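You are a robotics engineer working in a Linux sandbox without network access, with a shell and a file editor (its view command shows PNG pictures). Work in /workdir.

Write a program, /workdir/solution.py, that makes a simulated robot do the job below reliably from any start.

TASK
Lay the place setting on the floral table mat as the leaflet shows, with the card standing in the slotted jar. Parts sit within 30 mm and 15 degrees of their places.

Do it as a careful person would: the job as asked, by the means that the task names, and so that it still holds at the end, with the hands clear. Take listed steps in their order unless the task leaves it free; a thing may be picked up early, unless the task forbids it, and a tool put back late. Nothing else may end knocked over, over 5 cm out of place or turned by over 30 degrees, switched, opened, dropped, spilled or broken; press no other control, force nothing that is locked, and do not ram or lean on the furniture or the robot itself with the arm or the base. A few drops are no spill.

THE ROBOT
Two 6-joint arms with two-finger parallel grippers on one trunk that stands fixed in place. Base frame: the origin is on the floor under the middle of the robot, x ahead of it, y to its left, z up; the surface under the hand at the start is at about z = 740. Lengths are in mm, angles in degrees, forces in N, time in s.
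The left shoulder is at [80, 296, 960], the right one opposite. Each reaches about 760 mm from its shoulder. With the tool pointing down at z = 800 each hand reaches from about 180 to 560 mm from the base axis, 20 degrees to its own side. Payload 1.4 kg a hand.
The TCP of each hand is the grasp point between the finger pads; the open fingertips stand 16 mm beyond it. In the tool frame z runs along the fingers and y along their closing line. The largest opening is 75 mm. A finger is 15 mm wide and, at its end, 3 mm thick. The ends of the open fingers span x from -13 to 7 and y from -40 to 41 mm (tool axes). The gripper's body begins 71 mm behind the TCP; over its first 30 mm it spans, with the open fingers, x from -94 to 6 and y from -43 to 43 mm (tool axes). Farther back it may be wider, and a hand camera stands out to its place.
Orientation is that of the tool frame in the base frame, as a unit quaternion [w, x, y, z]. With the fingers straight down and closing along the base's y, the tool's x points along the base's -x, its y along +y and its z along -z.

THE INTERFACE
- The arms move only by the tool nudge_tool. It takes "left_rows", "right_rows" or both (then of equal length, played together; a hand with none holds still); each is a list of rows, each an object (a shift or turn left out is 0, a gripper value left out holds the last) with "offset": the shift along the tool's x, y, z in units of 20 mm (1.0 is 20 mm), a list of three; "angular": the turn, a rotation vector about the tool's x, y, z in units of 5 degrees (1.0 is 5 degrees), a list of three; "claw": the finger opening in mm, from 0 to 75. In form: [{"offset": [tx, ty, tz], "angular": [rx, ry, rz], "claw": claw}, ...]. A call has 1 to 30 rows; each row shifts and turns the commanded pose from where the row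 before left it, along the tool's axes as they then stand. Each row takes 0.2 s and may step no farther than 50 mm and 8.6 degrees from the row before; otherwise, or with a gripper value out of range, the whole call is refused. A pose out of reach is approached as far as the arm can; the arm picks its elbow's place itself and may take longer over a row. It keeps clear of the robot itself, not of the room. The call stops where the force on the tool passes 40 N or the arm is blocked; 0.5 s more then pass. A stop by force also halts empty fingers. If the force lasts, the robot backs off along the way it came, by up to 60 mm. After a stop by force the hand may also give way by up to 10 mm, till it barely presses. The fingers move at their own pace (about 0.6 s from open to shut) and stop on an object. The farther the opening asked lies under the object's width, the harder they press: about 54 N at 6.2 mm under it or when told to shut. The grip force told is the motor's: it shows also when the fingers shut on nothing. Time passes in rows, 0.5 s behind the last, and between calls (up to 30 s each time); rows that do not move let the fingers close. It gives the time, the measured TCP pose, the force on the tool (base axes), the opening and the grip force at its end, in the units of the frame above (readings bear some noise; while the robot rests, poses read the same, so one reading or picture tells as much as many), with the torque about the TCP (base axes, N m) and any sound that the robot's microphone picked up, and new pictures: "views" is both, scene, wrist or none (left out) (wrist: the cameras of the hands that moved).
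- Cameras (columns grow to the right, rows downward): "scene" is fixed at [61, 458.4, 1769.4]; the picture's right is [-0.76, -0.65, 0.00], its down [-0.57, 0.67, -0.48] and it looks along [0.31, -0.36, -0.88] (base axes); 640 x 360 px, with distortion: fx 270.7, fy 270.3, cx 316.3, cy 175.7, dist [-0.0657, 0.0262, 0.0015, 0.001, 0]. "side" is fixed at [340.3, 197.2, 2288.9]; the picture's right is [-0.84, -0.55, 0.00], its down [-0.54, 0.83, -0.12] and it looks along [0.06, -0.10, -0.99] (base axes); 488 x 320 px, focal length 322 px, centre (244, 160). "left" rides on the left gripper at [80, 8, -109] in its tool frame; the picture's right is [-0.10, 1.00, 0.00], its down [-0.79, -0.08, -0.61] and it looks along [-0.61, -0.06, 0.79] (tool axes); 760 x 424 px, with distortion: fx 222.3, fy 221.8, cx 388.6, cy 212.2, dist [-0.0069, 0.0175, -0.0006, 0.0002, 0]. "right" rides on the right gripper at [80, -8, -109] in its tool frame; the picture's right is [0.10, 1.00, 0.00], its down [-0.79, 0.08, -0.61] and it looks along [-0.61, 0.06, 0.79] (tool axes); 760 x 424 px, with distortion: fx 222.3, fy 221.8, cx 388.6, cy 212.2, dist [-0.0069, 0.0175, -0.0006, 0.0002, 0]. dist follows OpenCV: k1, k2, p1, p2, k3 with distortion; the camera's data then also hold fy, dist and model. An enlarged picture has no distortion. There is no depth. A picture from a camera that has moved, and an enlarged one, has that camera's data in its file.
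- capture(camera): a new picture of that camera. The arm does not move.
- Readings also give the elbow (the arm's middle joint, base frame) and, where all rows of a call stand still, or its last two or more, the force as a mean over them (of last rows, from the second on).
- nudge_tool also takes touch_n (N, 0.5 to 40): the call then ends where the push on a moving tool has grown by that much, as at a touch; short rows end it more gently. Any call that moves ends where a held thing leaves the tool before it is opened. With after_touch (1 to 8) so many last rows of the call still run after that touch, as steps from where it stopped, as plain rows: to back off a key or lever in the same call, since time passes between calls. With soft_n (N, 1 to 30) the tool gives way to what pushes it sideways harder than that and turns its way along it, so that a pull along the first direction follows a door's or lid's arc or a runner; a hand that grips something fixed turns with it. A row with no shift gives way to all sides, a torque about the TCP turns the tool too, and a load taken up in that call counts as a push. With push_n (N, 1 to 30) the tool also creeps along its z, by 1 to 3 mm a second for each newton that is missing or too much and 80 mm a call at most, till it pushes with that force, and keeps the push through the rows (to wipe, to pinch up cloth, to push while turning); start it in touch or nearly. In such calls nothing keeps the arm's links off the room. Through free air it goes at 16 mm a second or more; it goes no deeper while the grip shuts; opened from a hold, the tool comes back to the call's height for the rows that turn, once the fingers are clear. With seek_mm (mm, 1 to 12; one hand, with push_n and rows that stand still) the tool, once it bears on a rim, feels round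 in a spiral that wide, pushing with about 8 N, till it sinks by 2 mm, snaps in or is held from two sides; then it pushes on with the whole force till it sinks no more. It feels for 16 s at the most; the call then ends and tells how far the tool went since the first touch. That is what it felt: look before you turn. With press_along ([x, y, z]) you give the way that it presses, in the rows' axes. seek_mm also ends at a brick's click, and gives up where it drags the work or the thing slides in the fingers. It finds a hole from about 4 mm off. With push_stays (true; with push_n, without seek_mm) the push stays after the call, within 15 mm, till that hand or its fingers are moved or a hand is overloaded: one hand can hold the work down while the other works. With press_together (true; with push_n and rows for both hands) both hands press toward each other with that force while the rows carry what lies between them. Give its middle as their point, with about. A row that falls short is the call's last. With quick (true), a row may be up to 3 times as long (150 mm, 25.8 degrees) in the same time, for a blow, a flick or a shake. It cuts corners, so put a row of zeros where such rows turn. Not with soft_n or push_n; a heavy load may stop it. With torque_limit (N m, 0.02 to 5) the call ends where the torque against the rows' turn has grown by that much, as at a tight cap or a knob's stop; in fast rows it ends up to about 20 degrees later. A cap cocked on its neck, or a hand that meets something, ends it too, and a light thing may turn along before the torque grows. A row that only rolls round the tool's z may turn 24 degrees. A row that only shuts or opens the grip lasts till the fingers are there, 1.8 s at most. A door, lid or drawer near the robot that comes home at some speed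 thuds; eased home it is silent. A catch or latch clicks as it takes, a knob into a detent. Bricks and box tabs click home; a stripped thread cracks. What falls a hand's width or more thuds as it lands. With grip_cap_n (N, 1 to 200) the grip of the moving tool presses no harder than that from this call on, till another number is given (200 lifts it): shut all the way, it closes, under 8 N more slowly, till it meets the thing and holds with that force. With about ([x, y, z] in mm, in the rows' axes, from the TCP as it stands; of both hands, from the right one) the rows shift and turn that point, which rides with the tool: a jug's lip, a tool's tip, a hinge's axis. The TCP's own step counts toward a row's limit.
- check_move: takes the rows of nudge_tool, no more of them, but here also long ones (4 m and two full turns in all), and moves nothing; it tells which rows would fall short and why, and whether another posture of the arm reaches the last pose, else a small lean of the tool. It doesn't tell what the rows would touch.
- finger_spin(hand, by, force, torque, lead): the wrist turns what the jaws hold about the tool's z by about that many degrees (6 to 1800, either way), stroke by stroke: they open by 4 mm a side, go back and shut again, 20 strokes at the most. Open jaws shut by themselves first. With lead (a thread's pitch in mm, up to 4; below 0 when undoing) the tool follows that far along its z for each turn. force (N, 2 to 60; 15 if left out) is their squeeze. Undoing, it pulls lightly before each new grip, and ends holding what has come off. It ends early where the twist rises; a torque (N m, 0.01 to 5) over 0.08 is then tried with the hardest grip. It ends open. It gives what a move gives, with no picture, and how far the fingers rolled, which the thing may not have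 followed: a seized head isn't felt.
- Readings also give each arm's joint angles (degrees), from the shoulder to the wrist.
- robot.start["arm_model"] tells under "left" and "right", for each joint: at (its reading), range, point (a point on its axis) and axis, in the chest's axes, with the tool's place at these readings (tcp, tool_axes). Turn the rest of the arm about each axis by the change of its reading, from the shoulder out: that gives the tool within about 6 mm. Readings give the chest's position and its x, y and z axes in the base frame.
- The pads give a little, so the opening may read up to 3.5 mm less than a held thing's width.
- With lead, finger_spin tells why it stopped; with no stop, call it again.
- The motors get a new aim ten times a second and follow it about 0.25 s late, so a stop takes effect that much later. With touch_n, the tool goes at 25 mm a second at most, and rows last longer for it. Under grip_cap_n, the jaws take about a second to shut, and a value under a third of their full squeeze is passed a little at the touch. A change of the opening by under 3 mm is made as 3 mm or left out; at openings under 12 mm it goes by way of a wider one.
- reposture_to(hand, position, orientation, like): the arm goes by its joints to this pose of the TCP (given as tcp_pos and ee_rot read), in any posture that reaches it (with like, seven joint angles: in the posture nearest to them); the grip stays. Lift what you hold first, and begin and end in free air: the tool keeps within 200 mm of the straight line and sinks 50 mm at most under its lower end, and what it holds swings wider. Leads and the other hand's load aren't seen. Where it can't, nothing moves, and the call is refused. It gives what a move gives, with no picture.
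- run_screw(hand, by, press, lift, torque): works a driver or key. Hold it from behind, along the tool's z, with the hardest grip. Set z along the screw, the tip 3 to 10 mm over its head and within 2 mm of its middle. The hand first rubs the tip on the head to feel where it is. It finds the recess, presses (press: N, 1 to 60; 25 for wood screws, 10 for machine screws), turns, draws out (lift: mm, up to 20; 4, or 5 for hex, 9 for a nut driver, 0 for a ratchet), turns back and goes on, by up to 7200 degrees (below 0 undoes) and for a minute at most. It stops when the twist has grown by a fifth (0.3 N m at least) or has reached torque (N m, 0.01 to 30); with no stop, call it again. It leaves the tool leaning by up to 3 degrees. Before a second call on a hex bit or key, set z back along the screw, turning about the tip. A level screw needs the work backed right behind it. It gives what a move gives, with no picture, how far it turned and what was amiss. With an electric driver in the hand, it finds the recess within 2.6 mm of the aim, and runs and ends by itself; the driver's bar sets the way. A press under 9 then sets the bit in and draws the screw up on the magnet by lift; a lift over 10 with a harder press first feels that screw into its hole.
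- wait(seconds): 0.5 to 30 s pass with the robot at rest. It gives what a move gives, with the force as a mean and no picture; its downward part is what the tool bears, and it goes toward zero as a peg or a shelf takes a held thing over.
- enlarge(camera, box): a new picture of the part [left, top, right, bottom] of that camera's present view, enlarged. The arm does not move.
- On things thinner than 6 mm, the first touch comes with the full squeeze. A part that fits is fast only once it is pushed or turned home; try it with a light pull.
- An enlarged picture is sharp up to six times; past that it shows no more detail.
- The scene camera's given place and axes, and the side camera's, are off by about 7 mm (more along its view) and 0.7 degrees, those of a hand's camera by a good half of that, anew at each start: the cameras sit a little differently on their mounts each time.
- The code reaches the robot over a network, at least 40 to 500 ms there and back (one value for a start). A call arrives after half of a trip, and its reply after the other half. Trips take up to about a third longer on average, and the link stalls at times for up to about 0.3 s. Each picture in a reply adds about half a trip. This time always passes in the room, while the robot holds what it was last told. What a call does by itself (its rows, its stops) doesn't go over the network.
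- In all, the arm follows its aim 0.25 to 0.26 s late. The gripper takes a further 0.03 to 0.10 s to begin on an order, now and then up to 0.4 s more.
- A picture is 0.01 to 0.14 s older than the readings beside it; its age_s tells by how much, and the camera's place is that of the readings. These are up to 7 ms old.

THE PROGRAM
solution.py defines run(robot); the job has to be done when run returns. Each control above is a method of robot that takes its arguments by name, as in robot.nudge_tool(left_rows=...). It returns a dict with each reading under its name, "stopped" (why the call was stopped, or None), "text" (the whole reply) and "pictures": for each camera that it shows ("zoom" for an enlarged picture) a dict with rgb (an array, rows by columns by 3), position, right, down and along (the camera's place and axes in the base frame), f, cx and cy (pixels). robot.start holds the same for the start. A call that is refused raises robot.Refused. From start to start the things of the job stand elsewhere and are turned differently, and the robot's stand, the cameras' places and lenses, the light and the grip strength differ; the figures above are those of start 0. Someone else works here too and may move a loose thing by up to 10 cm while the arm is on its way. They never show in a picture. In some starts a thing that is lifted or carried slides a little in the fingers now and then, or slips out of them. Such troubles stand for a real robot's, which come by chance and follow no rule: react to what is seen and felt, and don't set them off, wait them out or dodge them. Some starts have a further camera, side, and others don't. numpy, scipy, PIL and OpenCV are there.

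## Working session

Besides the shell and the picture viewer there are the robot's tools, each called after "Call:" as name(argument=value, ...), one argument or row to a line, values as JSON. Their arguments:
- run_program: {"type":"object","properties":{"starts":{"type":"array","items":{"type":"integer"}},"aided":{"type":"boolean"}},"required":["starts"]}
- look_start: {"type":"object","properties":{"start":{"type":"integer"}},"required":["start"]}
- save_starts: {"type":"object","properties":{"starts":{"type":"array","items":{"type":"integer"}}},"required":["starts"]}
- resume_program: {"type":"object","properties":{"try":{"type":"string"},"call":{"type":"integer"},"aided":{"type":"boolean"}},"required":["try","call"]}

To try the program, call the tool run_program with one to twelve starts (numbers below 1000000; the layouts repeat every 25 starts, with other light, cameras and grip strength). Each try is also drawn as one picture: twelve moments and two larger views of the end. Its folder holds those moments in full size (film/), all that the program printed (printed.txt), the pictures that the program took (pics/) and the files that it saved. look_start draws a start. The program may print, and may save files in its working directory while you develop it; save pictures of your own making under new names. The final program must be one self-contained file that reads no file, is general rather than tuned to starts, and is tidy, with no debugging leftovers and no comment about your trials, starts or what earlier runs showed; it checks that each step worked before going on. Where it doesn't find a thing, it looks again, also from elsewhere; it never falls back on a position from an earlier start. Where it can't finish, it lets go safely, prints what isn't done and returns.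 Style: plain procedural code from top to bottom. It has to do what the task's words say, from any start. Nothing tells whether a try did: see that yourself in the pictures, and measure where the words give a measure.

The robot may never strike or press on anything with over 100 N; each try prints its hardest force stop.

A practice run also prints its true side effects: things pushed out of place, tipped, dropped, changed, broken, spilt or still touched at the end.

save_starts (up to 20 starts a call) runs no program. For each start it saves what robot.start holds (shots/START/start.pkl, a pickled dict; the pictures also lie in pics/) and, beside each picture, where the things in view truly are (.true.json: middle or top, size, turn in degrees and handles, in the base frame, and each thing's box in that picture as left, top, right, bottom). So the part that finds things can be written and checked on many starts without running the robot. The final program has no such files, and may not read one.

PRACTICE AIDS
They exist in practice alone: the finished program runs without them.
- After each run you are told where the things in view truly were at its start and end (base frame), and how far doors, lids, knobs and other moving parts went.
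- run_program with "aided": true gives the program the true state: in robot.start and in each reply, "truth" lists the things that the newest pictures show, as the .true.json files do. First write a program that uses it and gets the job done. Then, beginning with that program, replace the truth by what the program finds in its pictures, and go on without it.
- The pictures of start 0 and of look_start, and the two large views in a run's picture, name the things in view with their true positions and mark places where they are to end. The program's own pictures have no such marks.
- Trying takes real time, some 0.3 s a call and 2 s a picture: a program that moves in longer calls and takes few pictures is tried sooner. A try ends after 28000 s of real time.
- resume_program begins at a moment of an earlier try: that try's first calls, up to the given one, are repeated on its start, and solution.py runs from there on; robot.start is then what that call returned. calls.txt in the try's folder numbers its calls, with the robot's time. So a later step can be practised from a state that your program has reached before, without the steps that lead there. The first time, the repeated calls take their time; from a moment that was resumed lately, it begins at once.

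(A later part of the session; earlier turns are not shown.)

```bash
cd /workdir; cat src/60_plan.py
```

```text
# ---------------------------------------------------------------- choosing grasps and moves

# For each part: its width where it is held, the opening to come and go with, and the openings that tell it is held.
WIDTHS = {"big plate": 4, "small plate": 4, "bowl": 4, "fork": 13, "spoon": 13, "glass": 62, "jar": 46, "card": 1,
          "block": 68}
OPENINGS = {"big plate": 24, "small plate": 24, "bowl": 26, "fork": 30, "spoon": 30, "glass": 75, "jar": 60, "card": 54,
            "block": 68}
WIDER_OPENINGS = {"fork": (48, 39), "spoon": (48, 39), "jar": (72, 66)}
PUSH_OPENINGS = {"card": 12, "block": 68}
HELD_WIDTHS = {"big plate": (1.5, 10), "small plate": (1.5, 10), "bowl": (1.5, 11), "fork": (7, 17), "spoon": (7, 17),
               "glass": (52, 67), "jar": (36, 52), "card": (-1, 4)}
PLATE_TIP = {"big plate": 2.5, "small plate": 4.0}
# How high a part is lifted, and how far under a piece of cutlery the fingertips are aimed.
LIFT, PRESS = 25.0, 8.0
# The tightest curve along which the card's block can be pushed, and how near to where it stood it has to end.
PUSH_RADIUS, NEAR_HOME = 82.0, 30.0


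def grasps(name):
    """Tool poses in a part's frame as the fingers come to it and as they then hold it, and a cost for each."""
    around, sides, zero = np.arange(0, 360, 10), (0, 180), [0]
    # Columns: azimuth, grip point (x, y, z), lean, tilt about the closing line, flip, twist and lean forced on the part.
    if name in PLATES:
        inner, edge = np.array(PROFILES[name][0][-2:])
        radius, height = edge + 10 * (inner - edge) / norm(inner - edge)
        lean = -np.degrees(np.arctan2(*(edge - inner)))
        skews = zero if S.things[name][2, 3] > TABLE + 20 else (0, 5)
        rows = grid(around, zero, [radius], [height], [lean], np.arange(-40, 41, 10), sides, zero, skews)
    elif name == "bowl":
        rows = grid(around, zero, [62], [58], [-17], np.arange(-45, 46, 15), sides, zero, zero)
    elif name == "glass":
        rows = grid(around, zero, zero, [68], zero, np.arange(-70, 71, 10), zero, zero, zero)
    elif name == "jar":
        rows = grid(around, zero, zero, (23, 27), np.arange(-39, 40, 13), np.arange(-56, 57, 8), zero, zero, zero)
    elif name in CUTLERY:
        leans = (-36, -30, -24, -18, -9, 0, 9, 18, 24, 30, 36)
        rows = grid(sides, (-82, -58, -34, -10), zero, [6.5], leans, np.arange(-52.5, 53, 10.5), zero, (-30, -15, 0, 15, 30), zero)
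        rows[:, 1] *= np.cos(np.radians(rows[:, 0]))
    else:
        rows = grid((-90, 90), (-32, -16, 0, 16, 32), zero, [46], zero, np.arange(-60, 61, 15), zero,
                    np.arange(-60, 61, 12), np.arange(-42, 43, 7))
    azimuth, x, y, z, lean, tilt, flip, twist, skew = rows.T
    point = turn(2, azimuth) @ shift(x, y, z)
    fingers = turn(0, lean) @ turn(1, 180 + tilt) @ turn(2, flip)
    cost = np.abs(tilt) / (3 if name in PLATES else 8) + np.hypot(twist, skew) + 25 * (np.hypot(twist, skew) > 0)
    if name in CUTLERY:
        lowest = apply(point @ fingers, fingertips(WIDTHS[name]))[..., 2].min(-1)
        fingers = fingers @ shift(0, 0, (0.5 - lowest) / fingers[:, 2, 2])
        # The more the fingers lean and twist, the more likely the upper one is to shut over the round handle.
        slant = np.abs(lean) + np.abs(twist) / 2
        cost += lean ** 2 / 30 + np.abs(np.abs(x) - 10) / 8 + np.where(slant < 40, 6 * np.maximum(slant - 32, 0), np.inf)
    elif name == "jar":
        cost += np.abs(lean) * 0.7 + 2 * (z - 23)
    come = point @ turn(2, twist) @ turn(0, skew) @ fingers
    if name == "card":
        across, along, depth = np.moveaxis(apply(inv(come), grid(zero, np.arange(-40, 41, 8), np.arange(15, 56, 8))), -1, 0)
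        by_fingers = (depth < 18) & (across < 10) & (across > 0.8 * depth - 20)
        cost += np.abs(x) / 8 + np.maximum(2 * np.abs(skew) - 30, 0) - np.abs(twist) / 3
        cost[(np.abs(along) * by_fingers).max(-1) > OPENINGS[name] / 2 - 2] = np.inf
    usable = np.isfinite(cost)
    return SimpleNamespace(come=come[usable], hold=(point @ fingers)[usable], cost=cost[usable])


def backed(name, tools):
    """Tool poses from which the fingers come to a part: straight back, or up the slope of a plate's rim."""
    if name not in PLATES:
        return tools @ shift(0, 0, -45)
    x, z = tools[..., 2, 0], tools[..., 2, 2]
    return tools @ shift(37 * x / np.hypot(x, z), 0, 37 * z / np.hypot(x, z))


def opening_for(name, pose):
    """The opening with which to come to a part at this pose or leave it; small where a plate's rim is low."""
    return 13 if name in PLATES and pose[2, 3] < TABLE + 20 else OPENINGS[name]


def overhang(name):
    """How far a part has to be drawn out from under the robot's platform before it can be lifted."""
    points = apply(S.things[name], surface_points(name))
    under = np.abs(points[:, 1]) < bounds("trunk")[1][1] + 15
    return np.max(PLATFORM_FRONT + 12 - points[under, 0], initial=0)


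def within_reach(hand, tools):
    error = S.error[hand]
    return joint_margin(hand, solve_joints(inv(foot(hand, error)) @ tools) - error[:6]) > 0


def stance_cost(hand, name, tools, draw_out=0, passing=False):
    """How awkward it is to take or leave a part with the tool at these poses, or only to pass through them;
    infinite where it cannot be done."""
    cost = np.full(tools.shape[:-2], np.inf)
    near = within_reach(hand, tools)
    tools = tools[near]
    joints = joints_for(hand, np.stack([tools] if passing else [tools, backed(name, tools), shift(draw_out, 0, LIFT) @ tools], 1))
    margin = joint_margin(hand, joints).min(-1)
    room = np.full(len(joints), -1.0)
    width, opening = (OPENINGS if name == "jar" else WIDTHS)[name], OPENINGS[name]
    beneath = [other for other in (*SUPPORTS, *STANDS.get(name, ())) if other in S.things]
    for batch in np.array_split(np.flatnonzero(margin > 0), 1 + len(joints) // 1000):
        batch = batch[clearance(hand, joints[batch, 0], width, beneath) > -2.5]
        room[batch] = clearance(hand, joints[batch], opening, all_but(name, *beneath)).min(-1)
    cost[near] = np.where(room > 1, np.maximum(14 - margin, 0) + 1.5 * np.maximum(16 - room, 0), np.inf)
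    return cost


def take_costs(name, options):
    """For each hand and each of these grasps, how awkward it is to take the part where it is. A grasp like one that
    has missed costs more."""
    tools = S.things[name] @ options.come
    repeats = sum(norm((tools - missed) * (60, 60, 60, 1), axis=(1, 2)) < 25 for missed in S.missed)
    return options.cost + 12 * repeats + [stance_cost(hand, name, tools, overhang(name)) for hand in HANDS]


def set_down_tools(name, places, holds):
    """Tool poses for setting a part down. A plate is tipped on its far edge to keep the hand off what is below."""
    tools = places[:, None] @ holds
    if name in PLATES:
        foot_radius = PROFILES[name][0][1][0]
        azimuth = np.degrees(np.arctan2(holds[:, 1, 3], holds[:, 0, 3]))
        edge = turn(2, azimuth) @ shift(-foot_radius, 0, 0)
        tools = places[:, None] @ (edge @ turn(1, -PLATE_TIP[name]) @ inv(edge) @ holds)
    return tools


def place_of(name):
    return S.things["mat"] @ shift(*PLACES[name])


def final_poses(name):
    """The poses in which to lay a part, and a cost for each."""
    place = place_of(name)
    if name == "card":
        jar = S.things["jar"]
        return (jar @ standing(0, 0, STANDS["card"]["jar"], 180 * (abs(yaw_of(jar)) > 90)))[None], np.zeros(1)
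    if name == "small plate":
        place = shift(*np.clip((S.things["big plate"] - place)[:2, 3], -10, 10), 0) @ place
    yaws = np.array((-4, 0, 4) if name in CUTLERY else (0, 180) if name == "jar" else range(0, 360, 10))
    offsets = np.vstack([np.zeros(3), ring(5 if name == "small plate" else 12, 0, 4)])
    poses = place @ shift(*offsets.T)[:, None] @ turn(2, yaws)
    cost = norm(offsets, axis=1)[:, None] + np.abs(yaws) * (name in CUTLERY)
    return poses.reshape(-1, 4, 4), cost.ravel()


def in_the_way(name, pose, names, gap):
    """Which of the named things lie within the gap of the part's outline at this pose, seen from above."""
    outline = cv2.convexHull(apply(pose, surface_points(name))[:, :2].astype(np.float32))
    return [other for other in names
            if max(cv2.pointPolygonTest(outline, tuple(point), True)
                   for point in apply(S.things[other], surface_points(other))[:, :2]) > -gap]


def spare_poses(name):
    """Free poses on the mat or the table where a part can wait, clear of the places that are still to be filled."""
    mat = S.things["mat"]
    spots = grid(np.arange(-170, 331, 50), np.arange(-450, 451, 50), np.arange(0, 360, 30))
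    poses = mat @ standing(spots[:, 0], spots[:, 1], 0, spots[:, 2])
    points = apply(poses, surface_points(name))
    on_mat = (np.abs(apply(inv(mat), points)[..., :2]) - MAT_HALF).max(-1)
    poses[on_mat.min(-1) > 0, 2, 3] = TABLE
    free = (on_mat.max(-1) < -5) | (on_mat.min(-1) > 8)
    free &= (np.abs(apply(inv(S.things["table"]), points)[..., :2] - (130, 0)) < (320, 590)).all((-1, -2))
    free &= room_distance(points, all_but(name, *SUPPORTS)).min(-1) > 18
    free &= norm(points - apply(S.things[name], surface_points(name)), axis=-1).max(-1) > 45
    for other in list(PLACES)[:list(PLACES).index(name) + 1]:
        local = apply(inv(place_of(other)), points)
        free &= distance_to(other, local).min(-1) > (25 if other != name else -FAR)
    return poses[free]


def push_tools(name, side=1):
    """Tool poses in the block's frame just before and at the touch, and a cost for each. With its card in it, the
    block is pushed at one end; the empty block is pushed at its near side with the fingers spread, which also turns it."""
    if name == "card":
        heading, half = turn(2, 90 * side), 50
        yaw, lean, tilt, flip = grid((-15, 0, 15), np.arange(-45, 46, 5), (0, 15, 30, 45), [180]).T
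    else:
        heading, half = np.eye(4), 20
        yaw, lean, tilt, flip = grid([0], (-7, 0, 7), np.arange(34, 55, 4), [0]).T
    fingers = turn(2, yaw) @ turn(0, lean) @ turn(1, 180 - tilt) @ turn(2, flip)
    x, y, z = np.moveaxis(apply(fingers, fingertips(PUSH_OPENINGS[name])), -1, 0)
    come, touch = (heading @ shift(-half - gap - x.max(-1), -y.mean(-1), 4 - z.min(-1)) @ fingers for gap in (12, 0))
    return come, touch, np.abs(yaw) + np.abs(lean) / 4 + tilt / 8


def push_costs(name, ways, come, touch):
    """For each hand, way of the block and pair of tool poses, how awkward the push is at its worst."""
    present, costs = S.things, []
    S.things = {other: pose for other, pose in present.items() if other not in (name, "block")}
    for hand in HANDS:
        cost = stance_cost(hand, name, ways[:, :1] @ come)
        for index in range(ways.shape[1] - 1, 0, -1):
            i, j = np.nonzero(np.isfinite(cost))
            there = stance_cost(hand, name, ways[i, index] @ touch[j], passing=index < ways.shape[1] - 1)
            cost[i, j] = np.maximum(cost[i, j], there)
        costs.append(cost)
    S.things = present
    return np.array(costs)


def plan_push(name, way):
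    """How the fingertips push the block along a way of poses, or None."""
    come, touch, cost = push_tools(name, np.sign((inv(way[0]) @ way[-1])[1, 3]))
    blocks = np.concatenate([way[:1]] + [between(a, b, 25) for a, b in zip(way, way[1:])])
    cost = cost + 2 * push_costs(name, blocks[None], come, touch)[:, 0]
    side, i = np.unravel_index(cost.argmin(), cost.shape)
    if np.isinf(cost.min()):
        return None
    return SimpleNamespace(name=name, hand=HANDS[side], goal=way[-1], take=way[0] @ come[i], stroke=np.array(way) @ touch[i],
                           come=inv(S.things[name]) @ way[0] @ come[i], clear=way[-1] @ come[i])


def block_slides(goal):
    """Whether the block can slide from where it is to this pose without meeting anything."""
    blocks = np.concatenate([S.things["block"][None], between(S.things["block"], goal, 20)])
    gaps = room_distance(apply(blocks, surface_points("block")), all_but("card", "block", "table")).min(-1)
    return gaps.min() > min(gaps[0] - 1.5, 5)


def block_home():
    return S.things["block"] if S.block_home is None else S.block_home


def block_miss(blocks):
    """How far from its home the block is at these poses, with its turn counted in."""
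    cosine = np.clip((inv(block_home()) @ blocks)[..., 0, 0], -1, 1)
    return np.hypot(apart(blocks, block_home()), 1.7 * np.degrees(np.arccos(cosine)))


def ways_home(blocks):
    """Ways on which spread fingers can push the empty block toward its home: a curve as tight as it will take, and
    then straight ahead."""
    relative = inv(blocks) @ block_home()
    yaws = np.degrees(np.arctan2(relative[..., 1, :1], relative[..., 0, :1])) + np.arange(-24, 25, 4)
    pivots = shift(0, np.sign(yaws) * PUSH_RADIUS, 0)
    curves = [blocks[..., None, :, :] @ pivots @ turn(2, share * yaws) @ inv(pivots) for share in np.linspace(0, 1, 5)]
    ends = curves[-1] @ shift(np.maximum((inv(curves[-1]) @ block_home())[..., 0, 3], 0), 0, 0)
    return np.stack([*curves, ends], -3)


def card_exits():
    """A card that leans in its slot wedges there and takes the block along. So where the hand reaches it only aslant,
    it first draws the block nearer and turns it until the card can stand upright. These are the poses in which card
    and block may part, the cheapest first; the hand can push the block back from each."""
    x, y, yaw = grid(np.arange(-110, 21, 10), (-15, 0, 15), np.arange(-63, 64, 7)).T
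    blocks = block_home() @ standing(x, y, 0, yaw)
    free = np.array([block_slides(block) for block in blocks])
    cost = np.where(free, np.hypot(x, y) / 6 + np.abs(yaw) / 4, np.inf)
    back, card = free & (block_miss(blocks) > NEAR_HOME), S.things["card"]
    S.things["card"] = final_poses("card")[0][0]
    ways = ways_home(blocks[back])
    ways = ways[np.arange(len(ways)), block_miss(ways[:, :, -1]).argmin(-1)]
    pushes = push_costs("block", ways[:, [0, 2, 4, 5]], *push_tools("block")[:2]).min((0, 2))
    S.things["card"], miss = card, block_miss(ways[:, -1])
    cost[back] += 10 + miss / 2 + 2 * np.maximum(miss - NEAR_HOME, 0) + pushes / 2
    lean = np.array([0, 4, 12, 20, 30, 40])
    cost = cost[:, None] + lean + 60 * (lean > 4)
    i, j = np.unravel_index(np.argsort(cost, None)[:np.isfinite(cost).sum()], cost.shape)
    cards = blocks[i] @ shift(-20, 0, 0) @ turn(1, -lean[j]) @ shift(20, 0, STANDS["card"]["block"])
    return SimpleNamespace(blocks=blocks[i], cards=cards, cost=cost[i, j])


def plan_lift(move, exits):
    """Note in the move the tool poses by which the part is taken off its place, and what that costs."""
    out = shift([0, move.draw_out], 0, 3) @ move.take if move.draw_out else []
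    move.lift = np.array([*out, shift(move.draw_out, 0, 0) @ move.take @ inv(move.hold) @ shift(0, 0, LIFT) @ move.hold])
    if exits:
        tools = exits.cards @ move.hold
        near = np.flatnonzero(within_reach(move.hand, tools))[:80]
        cost = exits.cost[near] + stance_cost(move.hand, "card", tools[near]) / 2
        move.cost += cost.min(initial=np.inf)
        for i in near[np.argsort(cost)[:1]]:
            move.block, move.lift = exits.blocks[i], shift(0, 0, [0, LIFT + 10]) @ tools[i]


def over(move):
    """The tool's pose before the part is lowered to its goal."""
    return shift(0, 0, LIFT + 12 * (move.name == "card")) @ move.leave


def can_carry(move):
    """Whether there is a way to the part, and on from the lifted part to over its goal; that is noted in the move."""
    pose = S.things.pop(move.name)
    S.load = SimpleNamespace(hand=move.hand, name=move.name, pose=inv(move.hold))
    ends = joints_for(move.hand, np.array([move.lift[-1], over(move)]))
    move.way = find_way(move.hand, *ends, WIDTHS[move.name])
    S.load, S.things[move.name] = None, pose
    before = joints_for(move.hand, backed(move.name, move.take))
    return move.way is not None and find_way(move.hand, parked(move.hand), before, OPENINGS[move.name]) is not None


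def shortlist(moves):
    """The moves that are worth a closer check: the cheapest and a spread of others; for the card, one for each hold."""
    moves = sorted(moves, key=lambda move: move.cost)
    if moves and moves[0].name == "card":
        return sorted({(move.hand, move.hold.tobytes()): move for move in moves[::-1]}.values(), key=lambda move: move.cost)
    return moves[:6] + moves[6:150:6]


def plan_move(name, goals, goal_cost, steps=3):
    """The first move of the cheapest chain of moves that takes a part to one of the goals, or None."""
    options = grasps(name)
    takes = S.things[name] @ options.come
    draw_out = overhang(name)
    take_cost = dict(zip(HANDS, take_costs(name, options)))
    plain = np.argsort(options.cost)[:650]
    exits = card_exits() if name == "card" and S.things[name][2, 3] < TABLE + 20 else None
    best, least, steps = None, np.inf, 1 if name == "card" else steps
    for step in range(steps * np.isfinite(list(take_cost.values())).any()):
        candidates = []
        for hand in HANDS:
            usable = np.flatnonzero(np.isfinite(take_cost[hand]))
            leaves = set_down_tools(name, goals, options.hold[usable])
            cost = take_cost[hand][usable] + goal_cost[:, None] + stance_cost(hand, name, leaves)
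            goal, grasp = np.nonzero(np.isfinite(cost))
            swing = joints_for(hand, leaves[goal, grasp]) - joints_for(hand, takes[usable[grasp]])
            for total, j, i in zip(cost[goal, grasp] + norm(swing, axis=1) / 25, goal, grasp):
                candidates.append(SimpleNamespace(name=name, hand=hand, cost=total, goal=goals[j], leave=leaves[j, i],
                                                  take=takes[usable[i]], come=options.come[usable[i]],
                                                  hold=options.hold[usable[i]], last=step == 0, draw_out=draw_out))
        for move in shortlist(candidates):
            if move.cost < least:
                plan_lift(move, exits)
            if move.cost < least and can_carry(move):
                best, least = move, move.cost
        if step == steps - 1 or least < 35 * (step + 1):
            break
        spares, holds = spare_poses(name), options.hold[plain]
        onward = np.full(len(spares), np.inf)
        for hand in HANDS:
            rest = (goal_cost[:, None] + stance_cost(hand, name, goals[:, None] @ holds)).min(0) + options.cost[plain]
            usable = np.argsort(rest)[:min(60, np.isfinite(rest).sum())]
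            there = stance_cost(hand, name, spares[:, None] @ holds[usable]) + rest[usable]
            onward = np.minimum(onward, there.min(1, initial=np.inf))
        kept = np.argsort(onward)[:min(250, np.isfinite(onward).sum())]
        goals, goal_cost = spares[kept], onward[kept] + 20
        if not len(kept):
            break
    return best
```

```bash
cd /workdir; cat src/20_room.py src/70_handle.py; cat /tmp/c.py; cat /tmp/far.py; cat tools/main_spoon.py
```

```text
# ---------------------------------------------------------------- shapes and clearance

PLATFORM_FRONT = 165.0
# Round things: a profile of (radius, height) and its half thickness.
PROFILES = {
    "big plate": (((0, 2), (88, 2), (133, 18)), 2),
    "small plate": (((0, 2), (68, 2), (103, 18)), 2),
    "big riser": (((0, 15), (52, 15)), 15),
    "small riser": (((0, 15), (42, 15)), 15),
    "bowl": (((0, 3), (26, 3), (47, 24), (58, 46), (64, 65)), 2.5),
    "glass": (((0, 2), (29, 2), (29, 50), (29, 98)), 2),
    "jar": (((0, 20), (0, 22)), 23),
}
# Other things: boxes from their low to their high corner. "unseen" is kept out of until the table has been searched.
BOXES = {
    "fork": (((-97, -6.5, 0), (30, 6.5, 13)), ((30, -13, 0), (98, 13, 10))),
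    "spoon": (((-96, -6.5, 0), (32, 6.5, 13)), ((32, -20, 0), (97, 20, 12))),
    "card": (((-1, -40, 0), (1, 40, 55)),),
    "block": (((-20, -50, 0), (20, 50, 20)),),
    "rest": (((-50, -85, 0), (50, 85, 8)), ((-50, -85, 0), (50, -60, 18)), ((-50, 60, 0), (50, 85, 18))),
    "mat": (((-175, -230, -5), (175, 230, 0)),),
    "table": (((-220, -625, -40), (480, 625, 0)),),
    "trunk": (((-110, -436, 798), (PLATFORM_FRONT, 436, 862)), ((-110, -100, 0), (110, 100, 800))),
    "walls": (((-900, 640, -900), (900, 999, 900)), ((495, -999, -900), (999, 999, 900))),
    "unseen": (((-400, -700, 0), (500, 700, 110)), ((205, -320, 0), (500, 320, 280))),
    "leaflet": (((0, -210, 0), (300, 210, 265)),),
}
SUPPORTS = ("table", "mat")
# What a part may stand on or in, and how far above that thing's underside.
STANDS = {"big plate": {"big riser": 30}, "small plate": {"small riser": 30, "big plate": 4}, "bowl": {"small plate": 4},
          "card": {"block": 7, "jar": 30}}
STACKS = ((*PLATES, "bowl", "big riser", "small riser"), ("jar", "card", "block"))
LEAFLET_LEAN = 27.0
FAR = 40.0


def bounds(name):
    """The low and the high corner of a thing, in its own frame."""
    if name in PROFILES:
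        (radius, height), thickness = PROFILES[name][0][-1], PROFILES[name][1]
        return np.array([-radius - thickness, -radius - thickness, 0]), np.array([radius, radius, height]) + thickness
    return np.min(BOXES[name], axis=(0, 1)), np.max(BOXES[name], axis=(0, 1))


def distance_to(name, local):
    """Distance to a thing from points in its own frame; negative inside it and under a rim."""
    if name in PROFILES:
        profile, thickness = PROFILES[name]
        radius, height = np.hypot(local[..., 0], local[..., 1]), local[..., 2]
        nearest = np.inf
        for (r0, z0), (r1, z1) in zip(profile, profile[1:] + ((profile[-1][0], thickness - 0.1),)):
            t = np.clip(((radius - r0) * (r1 - r0) + (height - z0) * (z1 - z0)) / ((r1 - r0) ** 2 + (z1 - z0) ** 2), 0, 1)
            nearest = np.minimum(nearest, np.hypot(radius - r0 - t * (r1 - r0), height - z0 - t * (z1 - z0)))
        under = (radius < profile[-1][0]) & (height > 0) & (height < np.interp(radius, *zip(*profile)))
        return np.where(under, -nearest, nearest) - thickness
    beyond = [np.maximum(np.array(low) - local, local - np.array(high)) for low, high in BOXES[name]]
    if name == "leaflet":
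        beyond[0][..., 0] = -local @ turn(1, LEAFLET_LEAN)[:3, 0]
    return np.min([norm(np.maximum(b, 0), axis=-1) + np.minimum(b.max(-1), 0) for b in beyond], axis=0)


def surface_points(name):
    """Points that outline a thing, in its own frame."""
    if name == "jar":
        return np.vstack([ring(15, 0, 8), ring(23, 21, 12), ring(15, 43, 8)])
    if name in PROFILES:
        profile, thickness = PROFILES[name]
        return np.vstack([ring(r + thickness, max(z - thickness, 0), 8 + int(r / 4)) for r, z in profile[1:]])
    return np.vstack([grid(*[np.linspace(a, b, 2 + int((b - a) / 25)) for a, b in zip(low, high)])
                      for low, high in BOXES[name]])


def finger_points(opening, side):
    outline = np.array([(7, 16), (-4, 16), (7, 6), (-12, 6), (7, -5), (-21, -5), (7, -17), (-29, -17), (7, -30),
                        (-40, -30), (7, -43), (-25, -43), (-58, -43), (7, -57), (-25, -57), (-60, -57), (-94, -52)])
    inner = np.full(len(outline), opening / 2)
    return np.vstack([np.c_[outline[:, 0], side * y, outline[:, 1]] for y in (inner, inner + 3 + 0.3 * (16 - outline[:, 1]))])


def fingertips(opening):
    points = np.vstack([finger_points(opening, side) for side in (-1, 1)])
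    return points[points[:, 2] == points[:, 2].max()]


def hand_balls(opening):
    """The hand as balls (x, y, z, radius) in the tool frame; away from the fingertips they include a margin."""
    fingers = np.vstack([finger_points(opening, side) for side in (-1, 1)])
    rail = grid((-91, -60, -28, 3), (-42, -14, 14, 42), (-68, -84))
    rest = [(-44, 0, -110, 34), (-44, 0, -140, 34), (-44, 0, -170, 36), (-82, 0, -98, 16),
            (10, 0, -124, 14), (35, 0, -124, 14), (60, 0, -124, 14), (86, 0, -116, 18)]
    return np.vstack([np.c_[fingers, np.clip(-fingers[:, 2] / 30, 0, 2)], np.c_[rail, np.full(len(rail), 5)], rest])


def arm_balls(hand, joints, opening):
    """Centres and radii of balls round the hand, what it holds, the wrist and the forearm."""
    frames = true_frames(hand, joints, S.error[hand])
    balls = hand_balls(opening)
    if S.load and S.load.hand == hand:
        points = apply(S.load.pose, surface_points(S.load.name))
        balls = np.vstack([balls, np.c_[points, np.zeros(len(points))]])
    elbow, wrist = frames[1][..., None, :3, 3], frames[2][..., None, :3, 3]
    forearm = elbow + np.array([0, 0.3, 0.55, 0.8, 1])[:, None] * (wrist - elbow)
    centres = [apply(frames[5], balls[:, :3]), apply(frames[3], [(-58, 0, 0), (35, 0, -35)]), forearm]
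    return np.concatenate(centres, -2), np.r_[balls[:, 3], 50, 34, 55, 50, 45, 45, 48]


def room_distance(points, names, radii=0.0):
    """Distance from balls to the named things, up to FAR."""
    radii = np.broadcast_to(radii, points.shape[:-1])
    nearest = np.full(points.shape[:-1], FAR)
    for name in names:
        low, high = bounds(name)
        local = (points - S.things[name][:3, 3]) @ S.things[name][:3, :3]
        near = (np.abs(local - (low + high) / 2) - (high - low) / 2).max(-1) < FAR + radii
        nearest[near] = np.minimum(nearest[near], distance_to(name, local[near]) - radii[near])
    return nearest


def all_but(*names):
    return [name for name in S.things if name not in names]


def ground(point):
    """The height of the mat or the table under a point."""
    return MAT_TOP if (np.abs(apply(inv(S.things["mat"]), [point])[0, :2]) < MAT_HALF).all() else TABLE


def clearance(hand, joints, opening, names):
    """How far the arm stays from the named things and from the other arm."""
    centres, radii = arm_balls(hand, joints, opening)
    other = HANDS[hand == "left"]
    others, sizes = arm_balls(other, parked(other), 0)
    big, large = radii > 20, sizes > 20
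    gaps = norm(centres[..., big, None, :] - others[large], axis=-1) - radii[big, None] - sizes[large]
    return np.minimum(room_distance(centres, names, radii).min(-1), gaps.min((-1, -2), initial=np.inf) - 40)


# ---------------------------------------------------------------- taking and setting down

def holding(move):
    low, high = HELD_WIDTHS[move.name]
    return low < opening_now(move.hand) < high


def opening_to_take(move):
    """The opening with which to come to the part; for a small one as wide as there is room for."""
    joints = joints_for(move.hand, np.array([move.take, backed(move.name, move.take)]))
    for opening in WIDER_OPENINGS.get(move.name, ()):
        if (clearance(move.hand, joints, opening, all_but(move.name, *SUPPORTS)).min() > 7
                and clearance(move.hand, joints, opening, SUPPORTS).min() > -4):
            return opening
    return opening_for(move.name, S.things[move.name])


def come_to(move):
    """Bring the open hand to just before the part and correct its aim. False if the part is not where it was."""
    hand, name = move.hand, move.name
    before, opening = joints_for(hand, backed(name, move.take)), opening_to_take(move)
    if not travel(hand, before, opening):
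        park(hand)
        if not travel(hand, before, opening):
            return False
    settle(hand)
    found = glance(name, S.things[name], 4) if name != "block" else None
    if found is None:
        return True
    # One camera tells only how far the part lies off its line of sight.
    offset, ray = (found.pose @ move.come - move.take)[:3, 3], (move.take - true_camera(hand, read_joints(hand)))[:3, 3]
    offset -= ray * (ray @ offset) / (ray @ ray)
    if found.score < LIKELY or norm(offset) > 15:
        first_doubt = name not in S.doubted or apart(S.doubted[name], S.things[name]) > 10
        S.doubted[name] = S.things[name]
        return not first_doubt
    corrected = shift(*offset * (1, 1, 0)) @ move.take
    if name not in PLATES and joint_margin(hand, joints_for(hand, corrected)) > -2:
        move.take = corrected
        glide(hand, backed(name, move.take), trim=S.trim[hand])
    return True


def allow_for_depth(move):
    """Tell from the hand's height how deep the card sits in the fingers, and shift the rest of the move to suit."""
    lean = np.arccos(min((move.come @ inv(move.hold))[2, 2], 1))
    height, seat = (tool_now(move.hand) - S.things["card"])[2, 3], STANDS["card"]["block"]
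    depth = (height + seat - 20 * np.sin(lean)) / np.cos(lean) - seat
    change = inv(move.hold) @ shift(0, 0, np.clip(depth - move.hold[2, 3], -10, 20)) @ move.hold
    move.hold, move.lift, move.leave = move.hold @ change, move.lift @ change, move.leave @ change
    move.way = joints_for(move.hand, true_tool(move.hand, move.way) @ change)


def take(move):
    """Close the fingers on the part. False, with the hand open and drawn back, if they do not hold it."""
    hand, name = move.hand, move.name
    reached = glide(hand, move.take, 4, trim=S.trim[hand]) and (name not in ("jar", "card") or settle(hand, 3, 2))
    reached = reached and norm(aim_miss(hand)[:3]) < (16 if name in CUTLERY else 12)
    if reached and name in CUTLERY:
        beneath = apply(S.things[name], [move.hold[:3, 3] * (1, 0, 0)])[0]
        press = np.clip(PRESS - (beneath[2] - ground(beneath)), 3, PRESS)
        glide(hand, shift(0, 0, -press) @ move.take, 2, trim=S.trim[hand], opening=20)
    if reached and name == "card":
        set_fingers(hand, 0, grip_cap_n=5)
    if reached:
        set_fingers(hand, 0, grip_cap_n=200)
    if not (reached and holding(move)):
        S.missed.append(move.take)
        # Empty fingers come away shut: opened beside a handle, they would push it off.
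        if name in CUTLERY and opening_now(hand) < 1:
            glide(hand, backed(name, move.take), 7, trim=S.trim[hand])
        draw_back(hand, name, move.take)
        return False
    if name == "card":
        allow_for_depth(move)
    del S.things[name]
    S.load = SimpleNamespace(hand=hand, name=name, pose=inv(move.hold))
    return True


def draw_back(hand, name, tool):
    set_fingers(hand, opening_for(name, S.things[name]))
    glide(hand, backed(name, tool), 7, trim=S.trim[hand])


def let_go(hand):
    """Open the hand where it is and draw it back; the part is believed to be on what lies below."""
    name = S.load.name
    S.things[name] = put_on_support(name, tool_now(hand) @ S.load.pose)
    S.load = None
    if MASS[name] > 0.1:
        stay(hand, 3, S.trim[hand])
    draw_back(hand, name, true_tool(hand, S.aim[hand]))


def carry(move):
    """Take up the held part's weight, lift it and bring it over its goal. False if that does not work."""
    hand = move.hand
    corners = [true_tool(hand, S.aim[hand]), *move.lift]
    if hasattr(move, "block"):
        S.block_home, S.things["block"] = block_home(), move.block
    lift = np.concatenate([corners[:1]] * 3 + [between(a, b, 7) for a, b in zip(corners, corners[1:])])
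    if follow(hand, np.vstack([joints_for(hand, lift), move.way])) and norm(aim_miss(hand)[:3]) < 20:
        return holding(move)
    for _ in range(3):
        if not holding(move):
            return False
        if travel(hand, move.way[-1]):
            return holding(move)
        follow(hand, paced(joint_line(S.aim[hand], raised(hand, S.aim[hand], 15))))
    return False


def set_down(move):
    """Lower the held part to its goal. False if it stops higher than a slide in the fingers would explain."""
    settle(move.hand, 3)
    glide(move.hand, move.leave, 4, trim=S.trim[move.hand])
    return (tool_now(move.hand) - move.leave)[2, 3] < (35 if move.name in ("glass", "jar") else 18)


def lower_card(move, sideways):
    """Lower the card over the slot, so far to one side. Returns how high it stays above its seat."""
    hand = move.hand
    seated = move.leave @ inv(move.hold) @ shift(sideways, 0, 0) @ move.hold
    glide(hand, shift(0, 0, 22) @ seated, 6, trim=S.trim[hand])
    for _ in range(5):
        if abs(aim_miss(hand)[1]) < 0.8 and norm(aim_miss(hand)[:3]) < 3:
            break
        settle(hand, 0, 1)
    glide(hand, shift(0, 0, -3) @ seated, 2, trim=S.trim[hand])
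    return (tool_now(hand) - seated)[2, 3]


def slot_card(move):
    """Find the jar's slot from beside it and lower the card in, trying to either side until it sinks."""
    hand, heights = move.hand, {}
    glide(hand, over(move) @ shift(0, -25 * SIDE[hand], 0))
    found = glance("jar", S.things["jar"], 3, [hand])
    if found and found.score > LIKELY:
        S.things["jar"] = found.pose
    else:
        locate("jar")
    move.leave = final_poses("card")[0][0] @ move.hold
    if not travel(hand, joints_for(hand, over(move))):
        return False
    for sideways in (0, 2, -2, 4, -4, 1, -1, 3, -3, 6, -6, 8, -8):
        heights[sideways] = lower_card(move, sideways)
        if heights[sideways] < max(6, np.median(list(heights.values())) - 7):
            return True
        glide(hand, shift(0, 0, 25) @ true_tool(hand, S.aim[hand]), 6, trim=S.trim[hand])
        lowest = min(heights, key=heights.get)
        if heights[lowest] < np.median(list(heights.values())) - 7:
            if lower_card(move, lowest) < heights[lowest] + 3:
                return True
            glide(hand, shift(0, 0, 25) @ true_tool(hand, S.aim[hand]), 6, trim=S.trim[hand])
    return False


def put_back(move):
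    """Return the held part to where it was taken."""
    if travel(move.hand, joints_for(move.hand, move.lift[-1])):
        for tool in (*move.lift[-2::-1], move.take):
            glide(move.hand, tool, 4)


def carry_out(move):
    """Make one move. The hand ends empty, and the part is believed to be where the hand left or lost it."""
    if not come_to(move) or not take(move):
        return
    arrived = False
    try:
        arrived = carry(move) and (slot_card if move.name == "card" else set_down)(move)
    finally:
        if not arrived and holding(move):
            put_back(move)
        let_go(move.hand)


exec(open('/workdir/tools/offline.py').read())
load_state('runs/042_start116', 28)
print({n: to_vector(S.things[n])[[0,1,2,5]].round().tolist() for n in ('card','block','spoon','rest','fork')})
m = plan_move('spoon', *final_poses('spoon'), 2); print(describe(m))
pose = S.things.pop('spoon'); S.load = SimpleNamespace(hand='left', name='spoon', pose=inv(m.hold))
for q in m.way[::2]:
    P = true_tool('left', q) @ S.load.pose
    pts = apply(P, surface_points('spoon'))
    c, r = arm_balls('left', q, 13)
    print(to_vector(P).round(), 'spoon-card', room_distance(pts, ['card']).min().round(), 'spoon-block', room_distance(pts, ['block']).min().round(), 'arm', clearance('left', q, 13, ['card', 'block']).round())
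import sys
exec(open('/workdir/tools/offline.py').read())
for spec in sys.argv[1:]:
    d, call, name, *rest = spec.split(':')
    load_state('runs/' + d, int(call))
    if name in TRUTH: S.things[name] = truth_here(name)
    if rest: S.things[name] = S.gauge @ standing(*map(float, rest[0].split(',')))
    t = time.time(); m = plan_move(name, *final_poses(name), 3)
    y = m and m.come[:3, 1]
    print(spec, describe(m) + f" leanY {np.degrees(np.arcsin(y[2])):.0f}" if m else None, f"{time.time() - t:.0f}s", flush=True)
@guarded
def run(robot):
    global take
    dev_start(robot, True); things_from_truth(); watch()
    S.wood["left"] = S.wood["right"] = learn_wood(sweep("left", table_points("left"), 2))
    carry_out(plan_move("big plate", *final_poses("big plate"), 1))
    S.wood["left"] = S.wood["right"] = learn_wood(sweep("left", table_points("left"), 2))
    _take = take
    def take(m):
        peek(m.name, note="before"); log("   z axis", m.take[:3, 2].round(2), "y axis", m.take[:3, 1].round(2), "take", m.take[:3, 3])
        r = _take(m)
        peek(m.name, note="after")
        return r
    name = max(CUTLERY, key=lambda n: S.things[n][0, 3])
    for _ in range(4):
        locate(name)
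        move = plan_move(name, *final_poses(name), 2)
        if move is None: break
        carry_out(move)
        if S.things[name][0, 3] < 560: break
```

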